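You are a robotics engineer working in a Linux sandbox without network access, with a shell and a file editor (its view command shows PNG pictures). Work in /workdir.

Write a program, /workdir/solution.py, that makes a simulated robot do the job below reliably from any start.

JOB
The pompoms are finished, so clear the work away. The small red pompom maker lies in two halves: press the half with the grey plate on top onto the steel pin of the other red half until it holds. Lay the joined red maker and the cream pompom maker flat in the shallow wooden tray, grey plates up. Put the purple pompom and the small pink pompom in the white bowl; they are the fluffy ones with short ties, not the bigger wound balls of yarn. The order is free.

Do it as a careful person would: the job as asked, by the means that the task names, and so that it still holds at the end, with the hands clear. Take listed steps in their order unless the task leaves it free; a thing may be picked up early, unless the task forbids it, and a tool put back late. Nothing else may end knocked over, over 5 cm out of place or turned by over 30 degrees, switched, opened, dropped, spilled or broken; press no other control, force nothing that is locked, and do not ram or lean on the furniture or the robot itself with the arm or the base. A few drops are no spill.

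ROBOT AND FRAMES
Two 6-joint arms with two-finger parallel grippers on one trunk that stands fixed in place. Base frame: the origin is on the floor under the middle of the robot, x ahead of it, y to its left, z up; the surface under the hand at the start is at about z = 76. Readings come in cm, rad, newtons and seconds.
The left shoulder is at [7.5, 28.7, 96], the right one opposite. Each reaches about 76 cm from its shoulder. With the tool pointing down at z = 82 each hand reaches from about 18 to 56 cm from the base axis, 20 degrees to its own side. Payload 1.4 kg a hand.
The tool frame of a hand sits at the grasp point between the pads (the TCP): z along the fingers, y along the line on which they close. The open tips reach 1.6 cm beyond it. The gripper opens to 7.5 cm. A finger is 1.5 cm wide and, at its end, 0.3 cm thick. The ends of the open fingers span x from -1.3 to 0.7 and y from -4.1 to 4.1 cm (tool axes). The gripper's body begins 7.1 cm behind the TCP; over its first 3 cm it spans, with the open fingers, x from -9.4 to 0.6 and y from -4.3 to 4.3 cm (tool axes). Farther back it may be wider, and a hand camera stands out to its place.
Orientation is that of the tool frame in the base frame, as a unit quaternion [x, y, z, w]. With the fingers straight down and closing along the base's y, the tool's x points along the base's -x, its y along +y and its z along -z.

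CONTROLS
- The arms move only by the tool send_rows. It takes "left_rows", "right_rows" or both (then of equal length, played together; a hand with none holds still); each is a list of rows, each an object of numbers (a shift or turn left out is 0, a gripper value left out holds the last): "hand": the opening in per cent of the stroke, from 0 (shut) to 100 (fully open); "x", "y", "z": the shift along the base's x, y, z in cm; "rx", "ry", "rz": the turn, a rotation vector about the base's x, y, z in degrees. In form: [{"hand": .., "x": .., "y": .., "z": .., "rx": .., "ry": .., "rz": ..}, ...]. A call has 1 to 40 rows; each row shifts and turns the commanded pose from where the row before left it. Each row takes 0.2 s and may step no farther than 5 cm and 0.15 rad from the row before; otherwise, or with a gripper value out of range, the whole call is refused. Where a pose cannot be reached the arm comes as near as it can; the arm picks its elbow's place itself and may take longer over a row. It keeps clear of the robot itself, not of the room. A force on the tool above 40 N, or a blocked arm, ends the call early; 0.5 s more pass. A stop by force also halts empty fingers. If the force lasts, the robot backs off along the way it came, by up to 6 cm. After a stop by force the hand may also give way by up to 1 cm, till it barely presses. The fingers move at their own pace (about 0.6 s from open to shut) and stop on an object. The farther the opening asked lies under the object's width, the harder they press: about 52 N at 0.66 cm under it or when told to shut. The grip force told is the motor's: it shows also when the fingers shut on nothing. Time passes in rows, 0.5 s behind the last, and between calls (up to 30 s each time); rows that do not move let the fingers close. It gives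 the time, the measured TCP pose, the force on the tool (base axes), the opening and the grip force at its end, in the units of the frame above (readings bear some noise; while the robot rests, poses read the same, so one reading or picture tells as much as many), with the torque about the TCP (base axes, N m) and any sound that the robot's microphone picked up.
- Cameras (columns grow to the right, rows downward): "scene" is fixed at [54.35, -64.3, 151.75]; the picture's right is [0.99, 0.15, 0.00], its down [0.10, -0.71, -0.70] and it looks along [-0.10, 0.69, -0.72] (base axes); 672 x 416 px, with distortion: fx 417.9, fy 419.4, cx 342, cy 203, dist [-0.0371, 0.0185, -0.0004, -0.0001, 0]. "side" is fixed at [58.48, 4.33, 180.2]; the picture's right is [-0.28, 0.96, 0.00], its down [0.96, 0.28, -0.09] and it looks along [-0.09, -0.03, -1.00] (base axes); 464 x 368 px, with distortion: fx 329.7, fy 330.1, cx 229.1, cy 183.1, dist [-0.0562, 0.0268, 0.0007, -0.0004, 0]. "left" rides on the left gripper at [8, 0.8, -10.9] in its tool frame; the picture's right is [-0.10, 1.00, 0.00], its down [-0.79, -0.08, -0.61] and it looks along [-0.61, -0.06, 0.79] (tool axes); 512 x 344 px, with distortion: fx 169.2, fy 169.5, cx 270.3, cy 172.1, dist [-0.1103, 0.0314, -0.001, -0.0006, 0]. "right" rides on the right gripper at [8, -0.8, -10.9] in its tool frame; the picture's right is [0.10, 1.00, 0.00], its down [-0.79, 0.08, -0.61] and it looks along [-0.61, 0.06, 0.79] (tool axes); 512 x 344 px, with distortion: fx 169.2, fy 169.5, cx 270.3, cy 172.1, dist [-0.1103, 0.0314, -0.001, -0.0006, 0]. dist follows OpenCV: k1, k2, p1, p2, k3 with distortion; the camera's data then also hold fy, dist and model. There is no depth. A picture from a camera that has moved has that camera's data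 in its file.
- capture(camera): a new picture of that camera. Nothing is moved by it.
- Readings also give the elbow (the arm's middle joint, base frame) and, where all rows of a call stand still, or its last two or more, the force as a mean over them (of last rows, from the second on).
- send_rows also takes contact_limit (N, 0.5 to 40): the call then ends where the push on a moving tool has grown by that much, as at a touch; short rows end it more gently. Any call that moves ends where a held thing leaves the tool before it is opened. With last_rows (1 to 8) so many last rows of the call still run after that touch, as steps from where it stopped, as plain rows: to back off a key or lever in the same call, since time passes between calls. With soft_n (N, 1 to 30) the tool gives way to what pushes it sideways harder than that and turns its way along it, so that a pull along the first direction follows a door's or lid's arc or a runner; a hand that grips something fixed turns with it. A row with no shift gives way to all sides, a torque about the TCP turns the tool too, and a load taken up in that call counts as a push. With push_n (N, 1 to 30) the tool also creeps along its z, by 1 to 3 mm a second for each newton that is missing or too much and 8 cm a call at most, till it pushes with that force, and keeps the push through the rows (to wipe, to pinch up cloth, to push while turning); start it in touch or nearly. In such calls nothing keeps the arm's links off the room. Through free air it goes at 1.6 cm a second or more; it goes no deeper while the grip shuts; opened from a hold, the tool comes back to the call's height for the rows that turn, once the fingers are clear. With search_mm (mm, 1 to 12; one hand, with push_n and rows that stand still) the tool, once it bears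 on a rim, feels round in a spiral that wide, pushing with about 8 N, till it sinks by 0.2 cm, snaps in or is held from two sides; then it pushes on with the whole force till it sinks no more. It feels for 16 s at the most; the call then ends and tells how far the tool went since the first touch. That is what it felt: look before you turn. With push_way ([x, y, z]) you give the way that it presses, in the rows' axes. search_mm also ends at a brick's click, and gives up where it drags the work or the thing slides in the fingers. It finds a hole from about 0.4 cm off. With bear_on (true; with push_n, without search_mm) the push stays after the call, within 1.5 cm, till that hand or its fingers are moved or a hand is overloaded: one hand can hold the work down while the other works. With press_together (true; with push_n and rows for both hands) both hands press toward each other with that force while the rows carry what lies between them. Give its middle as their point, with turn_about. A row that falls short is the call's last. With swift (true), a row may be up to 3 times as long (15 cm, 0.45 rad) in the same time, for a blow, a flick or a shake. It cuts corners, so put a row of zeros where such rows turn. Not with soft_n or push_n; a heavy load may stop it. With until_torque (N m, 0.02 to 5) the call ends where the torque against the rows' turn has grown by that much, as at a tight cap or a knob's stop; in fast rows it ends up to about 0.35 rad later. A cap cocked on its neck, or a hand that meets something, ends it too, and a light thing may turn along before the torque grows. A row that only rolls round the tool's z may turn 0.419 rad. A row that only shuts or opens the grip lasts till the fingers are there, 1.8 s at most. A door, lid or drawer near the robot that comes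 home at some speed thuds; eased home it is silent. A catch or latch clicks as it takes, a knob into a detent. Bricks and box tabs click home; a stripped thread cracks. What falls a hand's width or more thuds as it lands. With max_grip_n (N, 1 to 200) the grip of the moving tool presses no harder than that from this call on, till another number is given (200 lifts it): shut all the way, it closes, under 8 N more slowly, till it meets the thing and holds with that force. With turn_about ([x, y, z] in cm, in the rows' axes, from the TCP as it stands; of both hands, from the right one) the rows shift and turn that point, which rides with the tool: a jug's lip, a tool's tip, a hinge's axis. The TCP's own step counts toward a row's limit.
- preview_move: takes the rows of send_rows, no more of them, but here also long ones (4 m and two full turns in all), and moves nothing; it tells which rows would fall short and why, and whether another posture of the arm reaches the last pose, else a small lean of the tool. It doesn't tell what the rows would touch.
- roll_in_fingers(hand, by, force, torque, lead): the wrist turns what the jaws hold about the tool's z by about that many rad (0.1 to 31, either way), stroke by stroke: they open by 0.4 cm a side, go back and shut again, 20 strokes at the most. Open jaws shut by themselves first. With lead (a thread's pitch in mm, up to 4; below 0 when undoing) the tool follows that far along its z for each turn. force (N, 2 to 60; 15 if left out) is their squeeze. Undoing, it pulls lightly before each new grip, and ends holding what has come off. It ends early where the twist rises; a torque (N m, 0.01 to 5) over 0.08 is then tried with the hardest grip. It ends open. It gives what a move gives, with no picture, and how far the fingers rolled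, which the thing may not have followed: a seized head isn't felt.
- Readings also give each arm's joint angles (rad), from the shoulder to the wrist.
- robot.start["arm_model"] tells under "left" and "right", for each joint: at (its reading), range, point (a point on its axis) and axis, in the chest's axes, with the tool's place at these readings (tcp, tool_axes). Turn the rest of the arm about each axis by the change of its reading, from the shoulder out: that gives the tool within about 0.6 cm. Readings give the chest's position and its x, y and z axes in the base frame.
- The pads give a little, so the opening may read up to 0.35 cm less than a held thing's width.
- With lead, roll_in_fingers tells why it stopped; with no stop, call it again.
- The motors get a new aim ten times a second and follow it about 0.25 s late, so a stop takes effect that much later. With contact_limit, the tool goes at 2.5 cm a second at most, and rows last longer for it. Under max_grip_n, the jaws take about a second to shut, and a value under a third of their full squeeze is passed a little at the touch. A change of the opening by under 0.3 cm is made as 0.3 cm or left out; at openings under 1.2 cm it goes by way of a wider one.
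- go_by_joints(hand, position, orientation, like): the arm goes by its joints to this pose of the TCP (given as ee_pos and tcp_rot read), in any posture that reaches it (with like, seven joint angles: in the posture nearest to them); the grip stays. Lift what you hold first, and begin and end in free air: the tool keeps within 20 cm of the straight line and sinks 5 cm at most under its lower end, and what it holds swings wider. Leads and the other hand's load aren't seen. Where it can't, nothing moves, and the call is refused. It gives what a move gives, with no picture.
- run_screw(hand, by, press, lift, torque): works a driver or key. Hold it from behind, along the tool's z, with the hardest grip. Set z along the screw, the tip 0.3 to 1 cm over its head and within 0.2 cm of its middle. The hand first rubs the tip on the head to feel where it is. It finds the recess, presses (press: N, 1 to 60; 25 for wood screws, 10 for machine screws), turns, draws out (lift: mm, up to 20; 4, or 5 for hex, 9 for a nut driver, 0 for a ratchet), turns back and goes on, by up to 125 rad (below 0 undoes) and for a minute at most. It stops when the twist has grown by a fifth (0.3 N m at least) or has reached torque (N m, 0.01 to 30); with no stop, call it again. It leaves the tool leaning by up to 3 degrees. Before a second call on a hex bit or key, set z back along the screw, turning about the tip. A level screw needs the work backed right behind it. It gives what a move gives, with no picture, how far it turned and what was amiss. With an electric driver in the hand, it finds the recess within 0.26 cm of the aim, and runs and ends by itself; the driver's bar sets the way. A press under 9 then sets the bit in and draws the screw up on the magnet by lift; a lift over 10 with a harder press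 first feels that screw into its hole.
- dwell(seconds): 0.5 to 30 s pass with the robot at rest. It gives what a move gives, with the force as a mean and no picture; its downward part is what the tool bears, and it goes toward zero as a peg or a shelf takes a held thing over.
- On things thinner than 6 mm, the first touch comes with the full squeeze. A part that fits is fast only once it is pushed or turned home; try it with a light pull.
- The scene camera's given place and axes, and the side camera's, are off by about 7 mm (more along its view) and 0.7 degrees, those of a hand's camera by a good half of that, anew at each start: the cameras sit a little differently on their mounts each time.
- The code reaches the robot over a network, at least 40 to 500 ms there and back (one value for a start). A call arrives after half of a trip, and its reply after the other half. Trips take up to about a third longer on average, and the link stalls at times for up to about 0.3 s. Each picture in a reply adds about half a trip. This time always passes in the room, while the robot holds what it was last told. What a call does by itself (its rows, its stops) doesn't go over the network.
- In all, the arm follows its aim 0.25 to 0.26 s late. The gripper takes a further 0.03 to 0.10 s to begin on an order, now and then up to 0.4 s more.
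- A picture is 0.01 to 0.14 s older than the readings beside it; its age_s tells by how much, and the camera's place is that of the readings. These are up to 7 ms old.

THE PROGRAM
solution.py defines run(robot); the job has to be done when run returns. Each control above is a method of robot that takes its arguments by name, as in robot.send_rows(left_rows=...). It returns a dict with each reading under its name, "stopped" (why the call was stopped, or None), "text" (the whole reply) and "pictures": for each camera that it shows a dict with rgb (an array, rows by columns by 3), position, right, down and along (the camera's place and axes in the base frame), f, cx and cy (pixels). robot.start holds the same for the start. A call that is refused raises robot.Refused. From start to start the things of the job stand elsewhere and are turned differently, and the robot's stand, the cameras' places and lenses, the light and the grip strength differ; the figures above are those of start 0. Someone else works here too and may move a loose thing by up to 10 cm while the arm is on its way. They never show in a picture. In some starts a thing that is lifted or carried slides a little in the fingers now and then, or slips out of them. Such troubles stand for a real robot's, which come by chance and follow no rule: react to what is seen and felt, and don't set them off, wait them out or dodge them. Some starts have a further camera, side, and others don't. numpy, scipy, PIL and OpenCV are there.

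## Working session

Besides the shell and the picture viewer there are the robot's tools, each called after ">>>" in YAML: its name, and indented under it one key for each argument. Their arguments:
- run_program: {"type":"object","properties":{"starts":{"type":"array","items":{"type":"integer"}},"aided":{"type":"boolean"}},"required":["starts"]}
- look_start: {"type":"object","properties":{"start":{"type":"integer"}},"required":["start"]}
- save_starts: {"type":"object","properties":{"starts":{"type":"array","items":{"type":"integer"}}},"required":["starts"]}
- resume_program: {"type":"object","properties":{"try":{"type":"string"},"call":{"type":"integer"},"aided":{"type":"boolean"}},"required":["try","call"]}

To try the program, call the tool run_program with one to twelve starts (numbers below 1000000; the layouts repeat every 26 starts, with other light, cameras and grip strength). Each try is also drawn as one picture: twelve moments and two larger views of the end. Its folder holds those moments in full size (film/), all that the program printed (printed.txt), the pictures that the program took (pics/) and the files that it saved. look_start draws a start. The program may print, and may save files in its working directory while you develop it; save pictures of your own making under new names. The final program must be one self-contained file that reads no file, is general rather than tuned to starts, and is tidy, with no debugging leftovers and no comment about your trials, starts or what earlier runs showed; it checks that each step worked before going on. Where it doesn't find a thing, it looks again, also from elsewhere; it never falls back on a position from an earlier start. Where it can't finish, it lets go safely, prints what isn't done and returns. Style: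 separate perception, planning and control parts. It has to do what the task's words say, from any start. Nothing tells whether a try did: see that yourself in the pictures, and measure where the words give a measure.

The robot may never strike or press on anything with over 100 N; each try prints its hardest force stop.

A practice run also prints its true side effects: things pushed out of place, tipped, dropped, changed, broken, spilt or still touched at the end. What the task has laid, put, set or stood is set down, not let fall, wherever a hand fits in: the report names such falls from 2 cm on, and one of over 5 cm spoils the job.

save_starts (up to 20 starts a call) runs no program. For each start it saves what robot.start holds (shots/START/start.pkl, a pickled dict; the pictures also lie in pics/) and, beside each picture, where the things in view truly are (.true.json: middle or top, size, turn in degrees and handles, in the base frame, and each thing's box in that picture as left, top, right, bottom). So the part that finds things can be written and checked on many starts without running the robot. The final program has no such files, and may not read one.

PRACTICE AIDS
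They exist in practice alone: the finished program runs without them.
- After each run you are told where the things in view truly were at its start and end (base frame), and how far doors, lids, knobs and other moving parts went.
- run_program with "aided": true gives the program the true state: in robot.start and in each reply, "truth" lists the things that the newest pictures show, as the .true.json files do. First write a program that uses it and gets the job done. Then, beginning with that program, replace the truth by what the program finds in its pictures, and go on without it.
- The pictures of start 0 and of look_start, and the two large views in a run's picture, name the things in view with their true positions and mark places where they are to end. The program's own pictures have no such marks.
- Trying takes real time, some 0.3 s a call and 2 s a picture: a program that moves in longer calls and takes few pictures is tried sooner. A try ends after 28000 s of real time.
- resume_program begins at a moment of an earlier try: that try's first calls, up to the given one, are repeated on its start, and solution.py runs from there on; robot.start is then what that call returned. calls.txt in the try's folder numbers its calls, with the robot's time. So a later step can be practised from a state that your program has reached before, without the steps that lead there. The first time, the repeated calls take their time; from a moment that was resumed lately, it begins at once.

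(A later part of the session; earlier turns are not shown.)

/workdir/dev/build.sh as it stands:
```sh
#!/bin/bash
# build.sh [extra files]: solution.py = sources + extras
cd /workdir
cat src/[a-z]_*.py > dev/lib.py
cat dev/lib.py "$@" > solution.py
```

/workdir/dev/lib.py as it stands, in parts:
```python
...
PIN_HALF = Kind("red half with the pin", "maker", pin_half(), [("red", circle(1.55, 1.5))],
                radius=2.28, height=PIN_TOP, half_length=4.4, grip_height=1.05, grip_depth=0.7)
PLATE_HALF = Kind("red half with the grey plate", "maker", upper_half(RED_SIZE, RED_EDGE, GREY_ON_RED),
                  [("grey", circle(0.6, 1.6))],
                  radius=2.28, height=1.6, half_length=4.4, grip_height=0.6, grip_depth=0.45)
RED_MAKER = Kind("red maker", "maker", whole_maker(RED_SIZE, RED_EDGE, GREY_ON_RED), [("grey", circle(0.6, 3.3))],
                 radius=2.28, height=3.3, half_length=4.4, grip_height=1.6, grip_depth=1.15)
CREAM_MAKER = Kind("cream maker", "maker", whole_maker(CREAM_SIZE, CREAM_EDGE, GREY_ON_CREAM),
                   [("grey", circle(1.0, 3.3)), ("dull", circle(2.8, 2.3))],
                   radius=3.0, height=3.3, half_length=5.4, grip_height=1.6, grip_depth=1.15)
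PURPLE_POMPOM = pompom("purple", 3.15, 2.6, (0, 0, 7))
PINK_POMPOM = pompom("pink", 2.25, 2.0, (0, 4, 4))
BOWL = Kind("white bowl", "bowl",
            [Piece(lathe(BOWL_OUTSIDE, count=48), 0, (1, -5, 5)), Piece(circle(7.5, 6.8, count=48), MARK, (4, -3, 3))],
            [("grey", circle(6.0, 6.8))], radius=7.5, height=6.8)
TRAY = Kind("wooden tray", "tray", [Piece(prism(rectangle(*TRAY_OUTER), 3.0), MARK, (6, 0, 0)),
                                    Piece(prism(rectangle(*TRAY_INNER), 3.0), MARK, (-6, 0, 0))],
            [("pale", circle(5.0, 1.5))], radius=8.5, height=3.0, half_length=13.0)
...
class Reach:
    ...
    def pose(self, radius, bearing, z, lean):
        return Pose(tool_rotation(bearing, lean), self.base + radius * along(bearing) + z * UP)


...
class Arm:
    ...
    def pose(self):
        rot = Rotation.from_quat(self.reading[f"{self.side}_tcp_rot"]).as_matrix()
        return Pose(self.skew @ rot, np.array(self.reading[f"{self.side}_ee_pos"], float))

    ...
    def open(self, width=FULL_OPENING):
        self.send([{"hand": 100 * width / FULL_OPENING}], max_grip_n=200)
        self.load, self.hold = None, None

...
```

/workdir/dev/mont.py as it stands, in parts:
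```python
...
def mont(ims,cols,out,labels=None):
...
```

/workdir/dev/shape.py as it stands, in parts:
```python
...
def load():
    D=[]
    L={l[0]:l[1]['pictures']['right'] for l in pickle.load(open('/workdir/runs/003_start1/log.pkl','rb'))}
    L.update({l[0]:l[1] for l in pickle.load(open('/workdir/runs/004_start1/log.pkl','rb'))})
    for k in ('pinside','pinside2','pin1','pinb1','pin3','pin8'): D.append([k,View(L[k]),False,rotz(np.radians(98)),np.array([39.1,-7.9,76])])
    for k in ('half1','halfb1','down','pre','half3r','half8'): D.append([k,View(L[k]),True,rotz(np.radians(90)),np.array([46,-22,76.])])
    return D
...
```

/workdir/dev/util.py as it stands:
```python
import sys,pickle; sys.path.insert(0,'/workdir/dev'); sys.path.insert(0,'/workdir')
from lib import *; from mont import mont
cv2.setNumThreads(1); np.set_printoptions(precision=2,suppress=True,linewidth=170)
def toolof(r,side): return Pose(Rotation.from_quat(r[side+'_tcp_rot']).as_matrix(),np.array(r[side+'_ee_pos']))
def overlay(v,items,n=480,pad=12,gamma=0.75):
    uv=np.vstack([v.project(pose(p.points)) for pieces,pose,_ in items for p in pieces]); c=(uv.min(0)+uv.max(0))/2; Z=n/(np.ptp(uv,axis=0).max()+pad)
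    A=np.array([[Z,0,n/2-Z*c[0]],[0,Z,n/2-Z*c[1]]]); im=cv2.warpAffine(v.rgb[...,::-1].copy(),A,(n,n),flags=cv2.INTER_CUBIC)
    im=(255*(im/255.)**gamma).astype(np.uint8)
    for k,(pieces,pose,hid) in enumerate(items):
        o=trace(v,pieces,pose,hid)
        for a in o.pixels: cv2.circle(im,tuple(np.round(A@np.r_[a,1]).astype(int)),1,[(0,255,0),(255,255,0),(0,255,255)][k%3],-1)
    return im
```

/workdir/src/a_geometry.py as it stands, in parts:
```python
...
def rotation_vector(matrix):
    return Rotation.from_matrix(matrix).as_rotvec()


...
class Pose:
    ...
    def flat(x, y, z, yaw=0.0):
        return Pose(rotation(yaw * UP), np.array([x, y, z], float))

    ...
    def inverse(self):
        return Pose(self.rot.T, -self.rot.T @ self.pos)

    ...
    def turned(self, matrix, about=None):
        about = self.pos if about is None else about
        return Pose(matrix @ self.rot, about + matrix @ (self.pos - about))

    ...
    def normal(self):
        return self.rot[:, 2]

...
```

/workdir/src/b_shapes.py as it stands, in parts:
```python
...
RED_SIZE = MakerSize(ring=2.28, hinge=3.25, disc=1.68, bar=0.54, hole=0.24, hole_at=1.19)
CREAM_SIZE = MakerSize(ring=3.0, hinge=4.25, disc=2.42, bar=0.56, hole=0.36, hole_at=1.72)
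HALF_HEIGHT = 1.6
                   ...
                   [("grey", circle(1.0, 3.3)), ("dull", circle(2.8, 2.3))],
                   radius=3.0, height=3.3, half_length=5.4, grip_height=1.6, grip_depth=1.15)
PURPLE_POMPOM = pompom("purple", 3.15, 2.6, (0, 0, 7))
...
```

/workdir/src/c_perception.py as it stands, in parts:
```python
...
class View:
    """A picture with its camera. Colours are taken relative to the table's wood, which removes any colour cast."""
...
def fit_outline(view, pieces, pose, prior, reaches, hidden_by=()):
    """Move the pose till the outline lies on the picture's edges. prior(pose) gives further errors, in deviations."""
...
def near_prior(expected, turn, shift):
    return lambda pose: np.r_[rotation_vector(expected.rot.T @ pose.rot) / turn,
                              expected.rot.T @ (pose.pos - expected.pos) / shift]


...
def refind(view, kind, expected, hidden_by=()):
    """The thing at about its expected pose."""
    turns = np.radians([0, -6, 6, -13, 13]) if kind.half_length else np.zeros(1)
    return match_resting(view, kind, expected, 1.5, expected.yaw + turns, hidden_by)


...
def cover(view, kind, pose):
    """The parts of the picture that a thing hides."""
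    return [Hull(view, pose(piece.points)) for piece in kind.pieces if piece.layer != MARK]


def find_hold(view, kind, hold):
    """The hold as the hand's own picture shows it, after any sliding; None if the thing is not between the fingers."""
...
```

```bash
cd /workdir && cat dev/shape.py | head -80; python3 - <<'E'
import pickle
L=pickle.load(open('/workdir/runs/008_start3/log.pkl','rb'))
for i in (5,6,7): print(i,L[i]['truth'].get('half'))
for i in range(70,79): print(i,L[i]['truth'].get('cream'))
import json
T=json.load(open('/workdir/shots/3/pics/000_scene.true.json')) if False else None
E
ls shots/3 shots/3/pics
```

```text
import sys,pickle,glob; sys.path.insert(0,'/workdir/dev')
from eng0 import *; from mont import mont
from scipy.optimize import least_squares
P0=dict(R=2.25,zl=0.8,zu=1.1,rt=1.55,sq=0.707,wall=0.25,wz0=0.3,wz1=1.5,hr=0.5,hz0=0.25,hz1=1.6,tx=4.4,ty=0.65,tz0=0.7,tz1=1.5,disc=1.65,dz=0.15,dz0=0.03,bar=0.55,bz=0.25,hole=0.24,holer=1.15,holea=0.66,eye=0.88,eyez=1.4,riv=0.22,bias=0.0,rivz=1.6)
def model(p,up):
    g=lambda k:p[k]
    ring=lathe([(g('R'),g('zl')),(g('R'),g('zu'))]+[(g('rt')+(g('R')-g('rt'))*np.cos(a)**(g('sq')/.707),g('zu')+(1.6-g('zu'))*np.sin(a)**(g('sq')/.707)) for a in (.3,.6,.9,1.2,1.5)],n=64)
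    w=g('wall')
    red=[ring]+both(prism([(2,-w),(2,w),(3.1,-w),(3.1,w)],g('wz0'),g('wz1')))+both(lathe([(g('hr'),g('hz0')),(g('hr'),g('hz1'))],3.25))+both(prism([(3.6,.35),(3.6,.5),(g('tx'),g('ty')-.07),(g('tx'),g('ty')+.07)],g('tz0'),g('tz1')))
    b=[(g('bar'),0),(g('bar'),g('bz'))]
    grey=[lathe([(g('disc'),g('dz0')),(g('disc'),g('dz'))],n=48),np.vstack([lathe(b,3.25),lathe(b,-3.25)])]
    if up:
        holes=[circle(g('hole'),g('dz0'),g('holer')*np.cos(a),g('holer')*np.sin(a)) for s in (1,-1) for a in s*np.pi/2+np.array([-1,0,1])*g('holea')]
        riv=both(circle(g('riv'),-0.03,3.25))
        L=[('red',x) for x in red]+[('grey',x) for x in grey]+[('hole',x) for x in holes]+[('riv',x) for x in riv]
        return [(k,x*[1,1,-1]+[0,0,1.6]) for k,x in L]
    return [('red',x) for x in red]+[('eye',circle(g('eye'),g('eyez'),n=32))]+[('pinriv',x) for x in both(circle(g('riv'),g('rivz'),3.25))]
MIX=dict(red=(0,1,0),eye=(0,-1,0),pinriv=(0,-1,0),greyred=(0,-1,0),grey=(0,0,1),hole=(-1,0,0),riv=(1,0,0))
def corr(v,R,t,M,reach):
    H,S=samples(v,R,t,[x for _,x in M]); rows=[]
    for k,((kind,X),(i,j,f,n)) in enumerate(zip(M,S)):
        uv=v.project((X[i]*(1-f[:,None])+X[j]*f[:,None])@R.T+t)
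        def dist(kd): 
            d=[outside(H[m],uv) for m in range(len(M)) if m!=k and M[m][0]==kd]
            return np.min(d,0) if d else np.full(len(uv),99.)
        dr,dg=dist('red'),dist('grey'); ok=(uv>3).all(1)&(uv[:,0]<v.w-3)&(uv[:,1]<v.h-3)
        mix=np.tile(MIX[kind],(len(uv),1)).astype(float)
        if kind=='red': ok&=(dr>0.7)&(dg>2)
        if kind=='grey': ok&=(dg>1)&((dr<-1.5)|(dr>1.5)); mix[dr<0]=(0,-.5,1)
        if not ok.any(): continue
        s,g=edges(v,uv[ok],n[ok],mix[ok],reach)
        rows.append((k,i[ok],j[ok],f[ok],n[ok],uv[ok]+s[:,None]*n[ok],np.minimum(g/0.12,1)))
    return rows
def resid(v,R,t,M,rows,bias=0):
    return np.concatenate([w*(((v.project((M[k][1][i]*(1-f[:,None])+M[k][1][j]*f[:,None])@R.T+t)-e)*n).sum(1)+(bias if M[k][0]=='red' else 0)) for k,i,j,f,n,e,w in rows])
def fit(v,R,t,M,reaches=(8,6,4,3,2,2),bias=0):
    R0,t0=R,t
    for k,re in enumerate(reaches):
        rows=corr(v,R,t,M,re); pw=10 if re>4 else 0.5
        f=lambda x:np.r_[resid(v,rotv(x[:3])@R,t+x[3:],M,rows,bias),pw*10*(rotv(x[:3])@R)[:2,2],pw*(t[2]+x[5]-t0[2])]
        x=least_squares(f,np.zeros(6),loss='soft_l1',f_scale=re/4,max_nfev=6).x; R=rotv(x[:3])@R; t=t+x[3:]
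    return R,t,resid(v,R,t,M,rows,bias)
def draw(v,R,t,M,Z=None,n=440):
    uv=v.project(np.vstack([x for _,x in M])@R.T+t); c=(uv.min(0)+uv.max(0))/2; Z=n/(np.ptp(uv,axis=0).max()+10)
    A=np.array([[Z,0,n/2-Z*c[0]],[0,Z,n/2-Z*c[1]]]); im=cv2.warpAffine(v.rgb[...,::-1].copy(),A,(n,n),flags=cv2.INTER_CUBIC)
    for k,i,j,f,nn,e,w in corr(v,R,t,M,2):
        q=v.project((M[k][1][i]*(1-f[:,None])+M[k][1][j]*f[:,None])@R.T+t)
        for a,b,ww in zip(q,e,w):
            cv2.circle(im,tuple(np.round(A@np.r_[a,1]).astype(int)),1,(0,255,0),-1)
            if ww>.5: cv2.circle(im,tuple(np.round(A@np.r_[b,1]).astype(int)),0,(255,255,0),-1)
    return im[::-1,::-1]
def load():
    D=[]
    L={l[0]:l[1]['pictures']['right'] for l in pickle.load(open('/workdir/runs/003_start1/log.pkl','rb'))}
    L.update({l[0]:l[1] for l in pickle.load(open('/workdir/runs/004_start1/log.pkl','rb'))})
    for k in ('pinside','pinside2','pin1','pinb1','pin3','pin8'): D.append([k,View(L[k]),False,rotz(np.radians(98)),np.array([39.1,-7.9,76])])
    for k in ('half1','halfb1','down','pre','half3r','half8'): D.append([k,View(L[k]),True,rotz(np.radians(90)),np.array([46,-22,76.])])
    return D
if __name__=='__main__':
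    D=load(); p=dict(P0)
    for d in D:
        v=d[1]; M=model(p,d[2])
        c=v.project(d[4]+[0,0,1]); yy,xx=np.nonzero(v.ch[...,1]>0.25); m=np.hypot(xx-c[0],yy-c[1])<v.K[0,0]*3.2/np.linalg.norm(d[4]-v.pos)*1.2
        if not d[2]: d[4]=v.on_plane(np.array([xx[m].mean(),yy[m].mean()]),77.1)-[0,0,1.1]
        d[3],d[4],r=fit(v,d[3],d[4],M)
    keys=list(p)
    for it in range(4):
        C=[corr(d[1],d[3],d[4],model(p,d[2]),2.5) for d in D]
        def f(x):
            q={k:p[k]+x[i] for i,k in enumerate(keys)}; MM={u:model(q,u) for u in (True,False)}; y=x[len(keys):].reshape(-1,6)
            return np.concatenate([resid(d[1],rotv(z[:3])@d[3],d[4]+z[3:],MM[d[2]],c,q['bias']) for d,c,z in zip(D,C,y)]+[[(q[k]-P0[k])*5 for k in keys]])
        x=least_squares(f,np.zeros(len(keys)+6*len(D)),loss='soft_l1',f_scale=0.3,max_nfev=5).x
        p={k:p[k]+x[i] for i,k in enumerate(keys)}
        for d,z in zip(D,x[len(keys):].reshape(-1,6)): d[3]=rotv(z[:3])@d[3]; d[4]=d[4]+z[3:]
    print({k:round(float(x),3) for k,x in p.items()})
    for d in D:
        r=resid(d[1],d[3],d[4],model(p,d[2]),corr(d[1],d[3],d[4],model(p,d[2]),2),p['bias'])
        print(d[0],d[4].round(2),np.degrees(d[3][:2,2]).round(2),np.degrees(np.arctan2(d[3][1,0],d[3][0,0])).round(1),np.median(np.abs(r)).round(2),r.std().round(2))
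    mont([draw(d[1],d[3],d[4],model(p,d[2])) for d in [D[i] for i in (1,2,4,6,7,8)]],3,'/workdir/v/a.png')
    pickle.dump(p,open('/workdir/dev/shape.pkl','wb'))
5 {'name': 'pompom maker half', 'centre': [40.6, -22.0, 78.9], 'size': [7.6, 3.3, 1.6], 'yaw': -90.0, 'tilt': 1, 'foot_top_z': [78.0, 79.8]}
6 {'name': 'pompom maker half', 'centre': [46.1, -13.0, 81.8], 'size': [7.6, 3.3, 1.6], 'yaw': -37.0, 'tilt': 7, 'foot_top_z': [80.5, 83.1]}
7 {'name': 'pompom maker half', 'centre': [43.1, -10.1, 80.2], 'size': [7.6, 3.3, 1.6], 'yaw': -34.0, 'tilt': 4, 'foot_top_z': [79.1, 81.2]}
70 {'name': 'pompom maker half', 'centre': [57.0, -4.0, 78.5], 'size': [9.6, 4.8, 1.6], 'yaw': -90.0, 'tilt': 0, 'foot_top_z': [77.7, 79.3]}
71 {'name': 'pompom maker half', 'centre': [57.0, -4.0, 78.5], 'size': [9.6, 4.8, 1.6], 'yaw': -90.0, 'tilt': 0, 'foot_top_z': [77.7, 79.3]}
72 {'name': 'pompom maker half', 'centre': [57.0, -4.0, 78.5], 'size': [9.6, 4.8, 1.6], 'yaw': -90.0, 'tilt': 0, 'foot_top_z': [77.7, 79.3]}
73 {'name': 'pompom maker half', 'centre': [56.0, -4.2, 79.2], 'size': [9.6, 4.8, 1.6], 'yaw': -89.0, 'tilt': 2, 'foot_top_z': [78.2, 80.1]}
74 {'name': 'pompom maker half', 'centre': [37.2, 15.0, 83.8], 'size': [9.6, 4.8, 1.6], 'yaw': -139.0, 'tilt': 3, 'foot_top_z': [82.7, 84.8]}
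75 {'name': 'pompom maker half', 'centre': [38.7, 19.7, 82.6], 'size': [9.6, 4.8, 1.6], 'yaw': -125.0, 'tilt': 2, 'foot_top_z': [81.6, 83.6]}
76 {'name': 'pompom maker half', 'centre': [38.5, 23.1, 81.3], 'size': [9.6, 4.8, 1.6], 'yaw': -115.0, 'tilt': 6, 'foot_top_z': [80.0, 82.7]}
77 {'name': 'pompom maker half', 'centre': [42.5, -12.5, 79.9], 'size': [9.6, 4.8, 1.6], 'yaw': -158.0, 'tilt': 5, 'foot_top_z': [78.6, 81.2]}
78 {'name': 'pompom maker half', 'centre': [44.1, -12.8, 78.9], 'size': [9.6, 4.8, 1.6], 'yaw': -166.0, 'tilt': 8, 'foot_top_z': [77.4, 80.4]}
shots/3:
pics
start.pkl

shots/3/pics:
000_left.json
000_left.png
000_left.true.json
000_right.json
000_right.png
000_right.true.json
000_scene.json
000_scene.png
000_scene.true.json
000_side.json
000_side.png
000_side.true.json
```

```bash
cd /workdir && cat > dev/show.py <<'E'
"""show.py run idx... : raw pictures (upright) side by side"""
from util import *
import glob
def load(run): return pickle.load(open(glob.glob(f'/workdir/runs/{run}*/log.pkl')[0],'rb'))
KINDS={'pin':PIN_HALF,'half':PLATE_HALF,'red':RED_MAKER,'cream':CREAM_MAKER,'tray':TRAY,'bowl':BOWL,'purple':PURPLE_POMPOM,'pink':PINK_POMPOM}
def viewof(e): return View(e['picture'],Pose(*e['tool']),Pose(*e['mount']),e['opening']) if 'tool' in e else View(e['picture'])
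if __name__=='__main__':
    L=load(sys.argv[1]); ims=[]
    for i in map(int,sys.argv[2:]):
        im=L[i]['picture']['rgb'][...,::-1].copy(); im=cv2.resize(im,(768,516),interpolation=cv2.INTER_CUBIC); cv2.putText(im,f'p{i}',(5,20),0,0.7,(0,255,0),2); ims.append(im)
    while len(ims)%2: ims.append(np.zeros_like(ims[0]))
    cv2.imwrite('/workdir/v/s.png',np.vstack([np.hstack(ims[k:k+2]) for k in range(0,len(ims),2)]))
E
cd dev && python3 show.py 008 70 72 73 75
```

```text
(no output)
```

View /workdir/v/s.png

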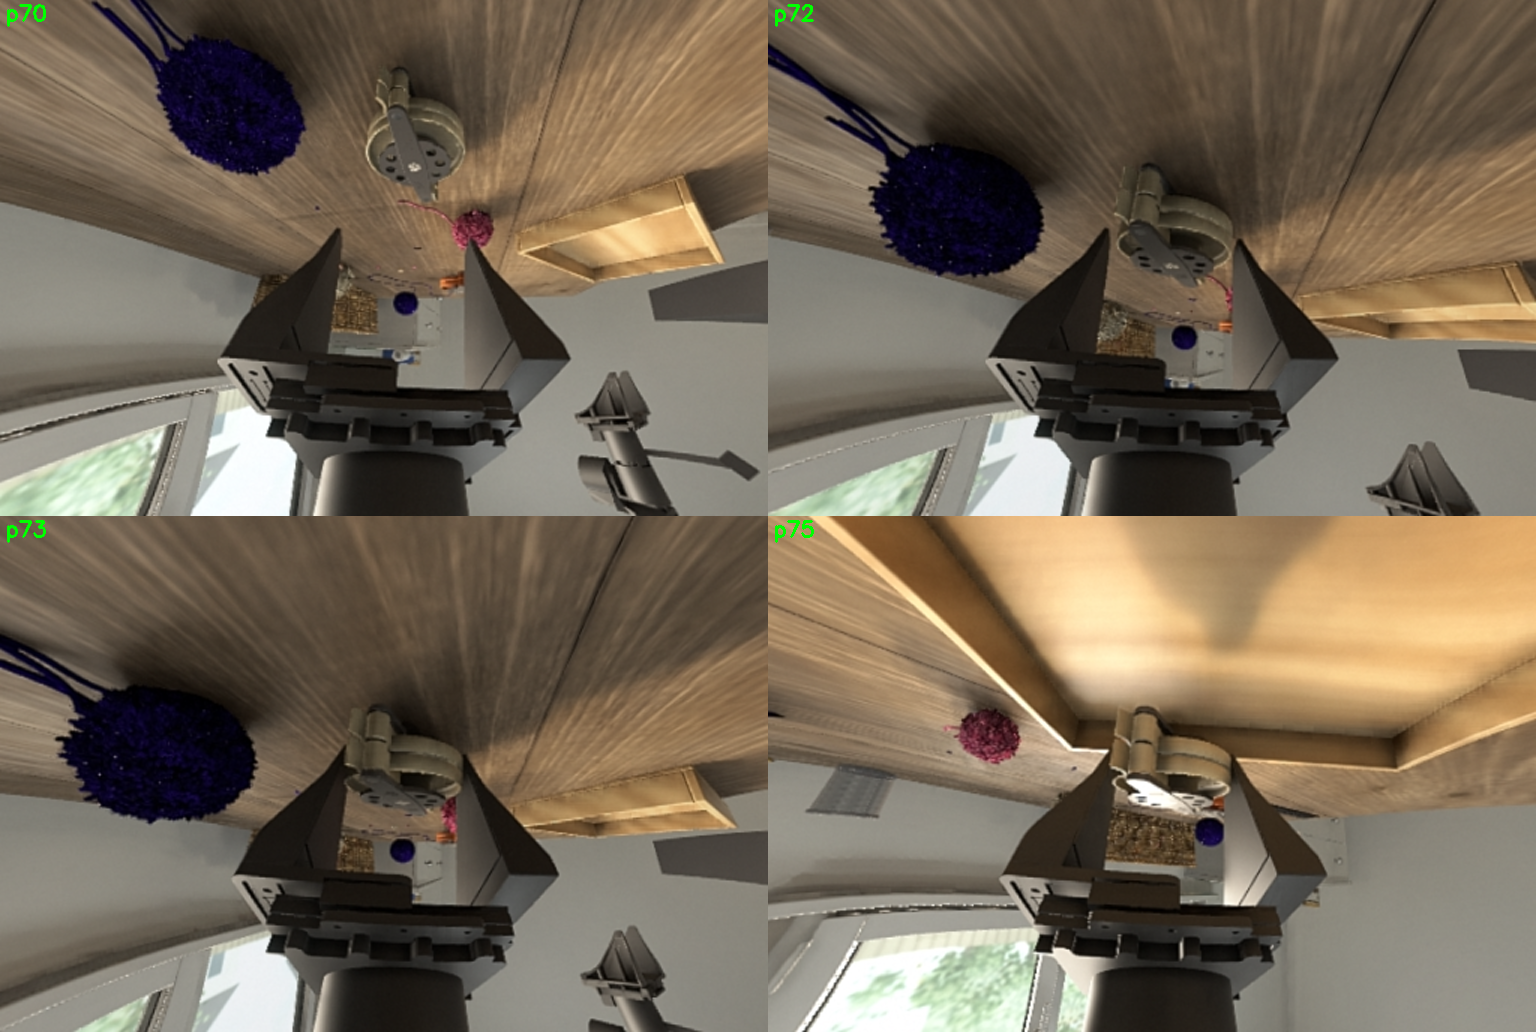

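```bash
cd /workdir && sed -i 's/CREAM_SIZE = MakerSize(ring=3.0,/CREAM_SIZE = MakerSize(ring=3.28,/; s/radius=3.0, height=3.3, half_length=5.4/radius=3.28, height=3.3, half_length=5.4/' src/b_shapes.py && dev/build.sh dev/trace.py && cd dev && cat > t6.py <<'E'
from show import *
L=load('008'); ims=[]
for i in (70,71,72):
    v=viewof(L[i]); s=refind(v,CREAM_MAKER,Pose.flat(57,-3.5,76,np.pi/2)); raw=s.pose.turned(s.turn.T,v.tool.pos); print(i,s.score,s.pose.pos,np.degrees(rotation_vector(s.turn)))
    ims.append(overlay(v,[(CREAM_MAKER.pieces,raw,())],n=500)[::-1,::-1])
for i in (73,74,75):
    e=L[i]; v=viewof(e); h=find_hold(v,CREAM_MAKER,Pose(*L[73]['hold'])); print(i,h.inverse().pos)
    ims.append(overlay(v,[(CREAM_MAKER.pieces,v.tool@h.inverse(),())],n=500)[::-1,::-1])
mont(ims,3,'/workdir/v/a.png')
import pickle; st=pickle.load(open('/workdir/shots/3/start.pkl','rb')); print(np.array(st['arm_model']['right']['range']).T); print(st.keys())
E
python3 t6.py
```

```text
70 0.6722294688224792 [57.03 -3.16 76.37] [-0.07  0.81  0.  ]
71 0.6789393424987793 [56.96 -3.09 76.36] [0.57 0.09 0.  ]
72 0.6459231376647949 [56.97 -3.12 76.43] [-3.6  -2.01  0.  ]
73 [0.23 0.03 2.19]
74 [ 0.51 -0.17  1.93]
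75 [ 0.47 -0.09  1.89]
[[-2.58 -1.54  0.    0.03 -1.54  0.03 -2.06]
 [ 3.02  2.06  0.    3.05  1.54  3.11  2.06]]
dict_keys(['stopped', 'text', 'time_s', 'left_ee_pos', 'left_tcp_rot', 'left_contact_force', 'left_torque', 'left_grip_width', 'left_grip_force', 'left_joint angles', 'left_elbow', 'right_ee_pos', 'right_tcp_rot', 'right_contact_force', 'right_torque', 'right_grip_width', 'right_grip_force', 'right_joint angles', 'right_elbow', 'chest position', 'chest axes', 'pictures', 'arm_model'])
```

View /workdir/v/a.png

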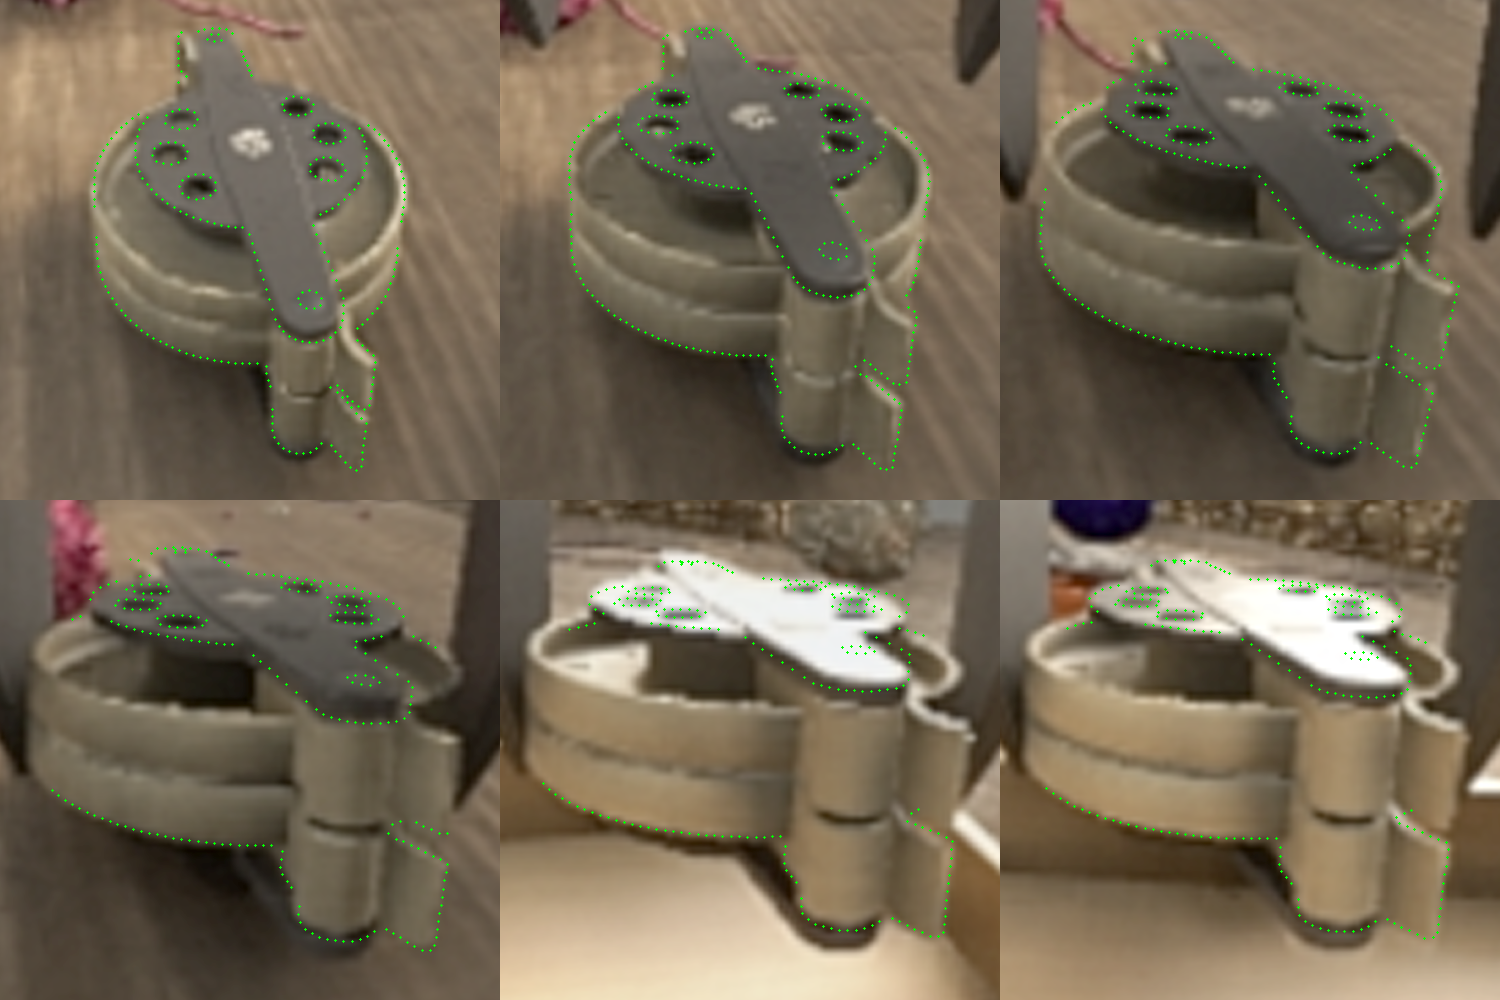

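```bash
cd /workdir/dev && cat > t7.py <<'E'
from show import *
L=load('008'); ims=[]
for i in (6,7,8,9):
    e=L[i]; v=viewof(e); h=find_hold(v,PLATE_HALF,Pose(*e['hold'])); plate=v.tool@h.inverse(); pin=Pose(*e['world']['pin'])
    if i==6: pin=Pose.flat(43.06,-9.7,76.23,pin.yaw)
    hid=cover(v,PLATE_HALF,plate)
    for tp in (0.015,0.05,0.15):
        m=fit_outline(v,PIN_HALF.pieces,pin,near_prior(pin,tp,0.4),(6,4,3,2,2,2),hid); rel=m.pose.inverse()@plate
        print(i,tp,round(m.score,2),round(m.seen_share,2),'rel',m.pose.rot@rel.pos,'tilt',np.degrees(rel.normal[:2]).round(1),'pin tilt',np.degrees(m.pose.normal[:2]).round(1),'true',np.array(e['truth']['half']['centre'])-[43,-10.3,76.8],e['truth']['half']['tilt'],e['truth'].get('pin',{}).get('centre'))
    ims.append(overlay(v,[(PLATE_HALF.pieces,plate,()),(PIN_HALF.pieces,m.pose,hid)],n=600)[::-1,::-1])
mont(ims,2,'/workdir/v/a.png')
E
python3 t7.py
```

```text
6 0.015 0.88 0.83 rel [ 3.04 -2.77  4.58] tilt [-4.   0.7] pin tilt [-0.2  0.5] true [ 3.1 -2.7  5. ] 7 [43.0, -10.3, 76.8]
6 0.05 0.89 0.82 rel [ 3.02 -2.73  4.59] tilt [-2.3 -0.3] pin tilt [-1.   2.2] true [ 3.1 -2.7  5. ] 7 [43.0, -10.3, 76.8]
6 0.15 0.9 0.82 rel [ 2.99 -2.7   4.6 ] tilt [-0.3 -1.1] pin tilt [-2.1  4. ] true [ 3.1 -2.7  5. ] 7 [43.0, -10.3, 76.8]
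7 0.015 0.73 0.22 rel [0.02 0.11 3.03] tilt [ 1.3 -0.8] pin tilt [-0.1 -0.1] true [0.1 0.2 3.4] 4 [43.0, -10.3, 76.8]
7 0.05 0.74 0.23 rel [0.   0.09 3.04] tilt [1.1 0.6] pin tilt [-0.7 -1.3] true [0.1 0.2 3.4] 4 [43.0, -10.3, 76.8]
7 0.15 0.75 0.21 rel [-0.04  0.09  3.06] tilt [2.  2.6] pin tilt [-2.6 -2.4] true [0.1 0.2 3.4] 4 [43.0, -10.3, 76.8]
8 0.015 0.76 0.26 rel [ 0.05 -0.09  3.  ] tilt [-0.3 -0.1] pin tilt [-0.1 -0.4] true [0.  0.  3.5] 5 [43.0, -10.3, 76.8]
8 0.05 0.77 0.27 rel [ 0.05 -0.11  3.01] tilt [-1.1  1.5] pin tilt [-0.3 -2.1] true [0.  0.  3.5] 5 [43.0, -10.3, 76.8]
8 0.15 0.77 0.27 rel [ 0.04 -0.15  3.03] tilt [-1.8  3.6] pin tilt [-0.9 -4.2] true [0.  0.  3.5] 5 [43.0, -10.3, 76.8]
9 0.015 0.67 0.11 rel [-0.08  0.14  1.45] tilt [ 5. -1.] pin tilt [-0.1 -0.3] true [0.1 0.2 1.8] 1 [43.1, -10.1, 76.8]
9 0.05 0.67 0.11 rel [-0.09  0.15  1.44] tilt [ 5.3 -1. ] pin tilt [-0.3 -0.2] true [0.1 0.2 1.8] 1 [43.1, -10.1, 76.8]
9 0.15 0.69 0.11 rel [-0.13  0.16  1.43] tilt [ 7.  -0.3] pin tilt [-2.1  0.3] true [0.1 0.2 1.8] 1 [43.1, -10.1, 76.8]
```

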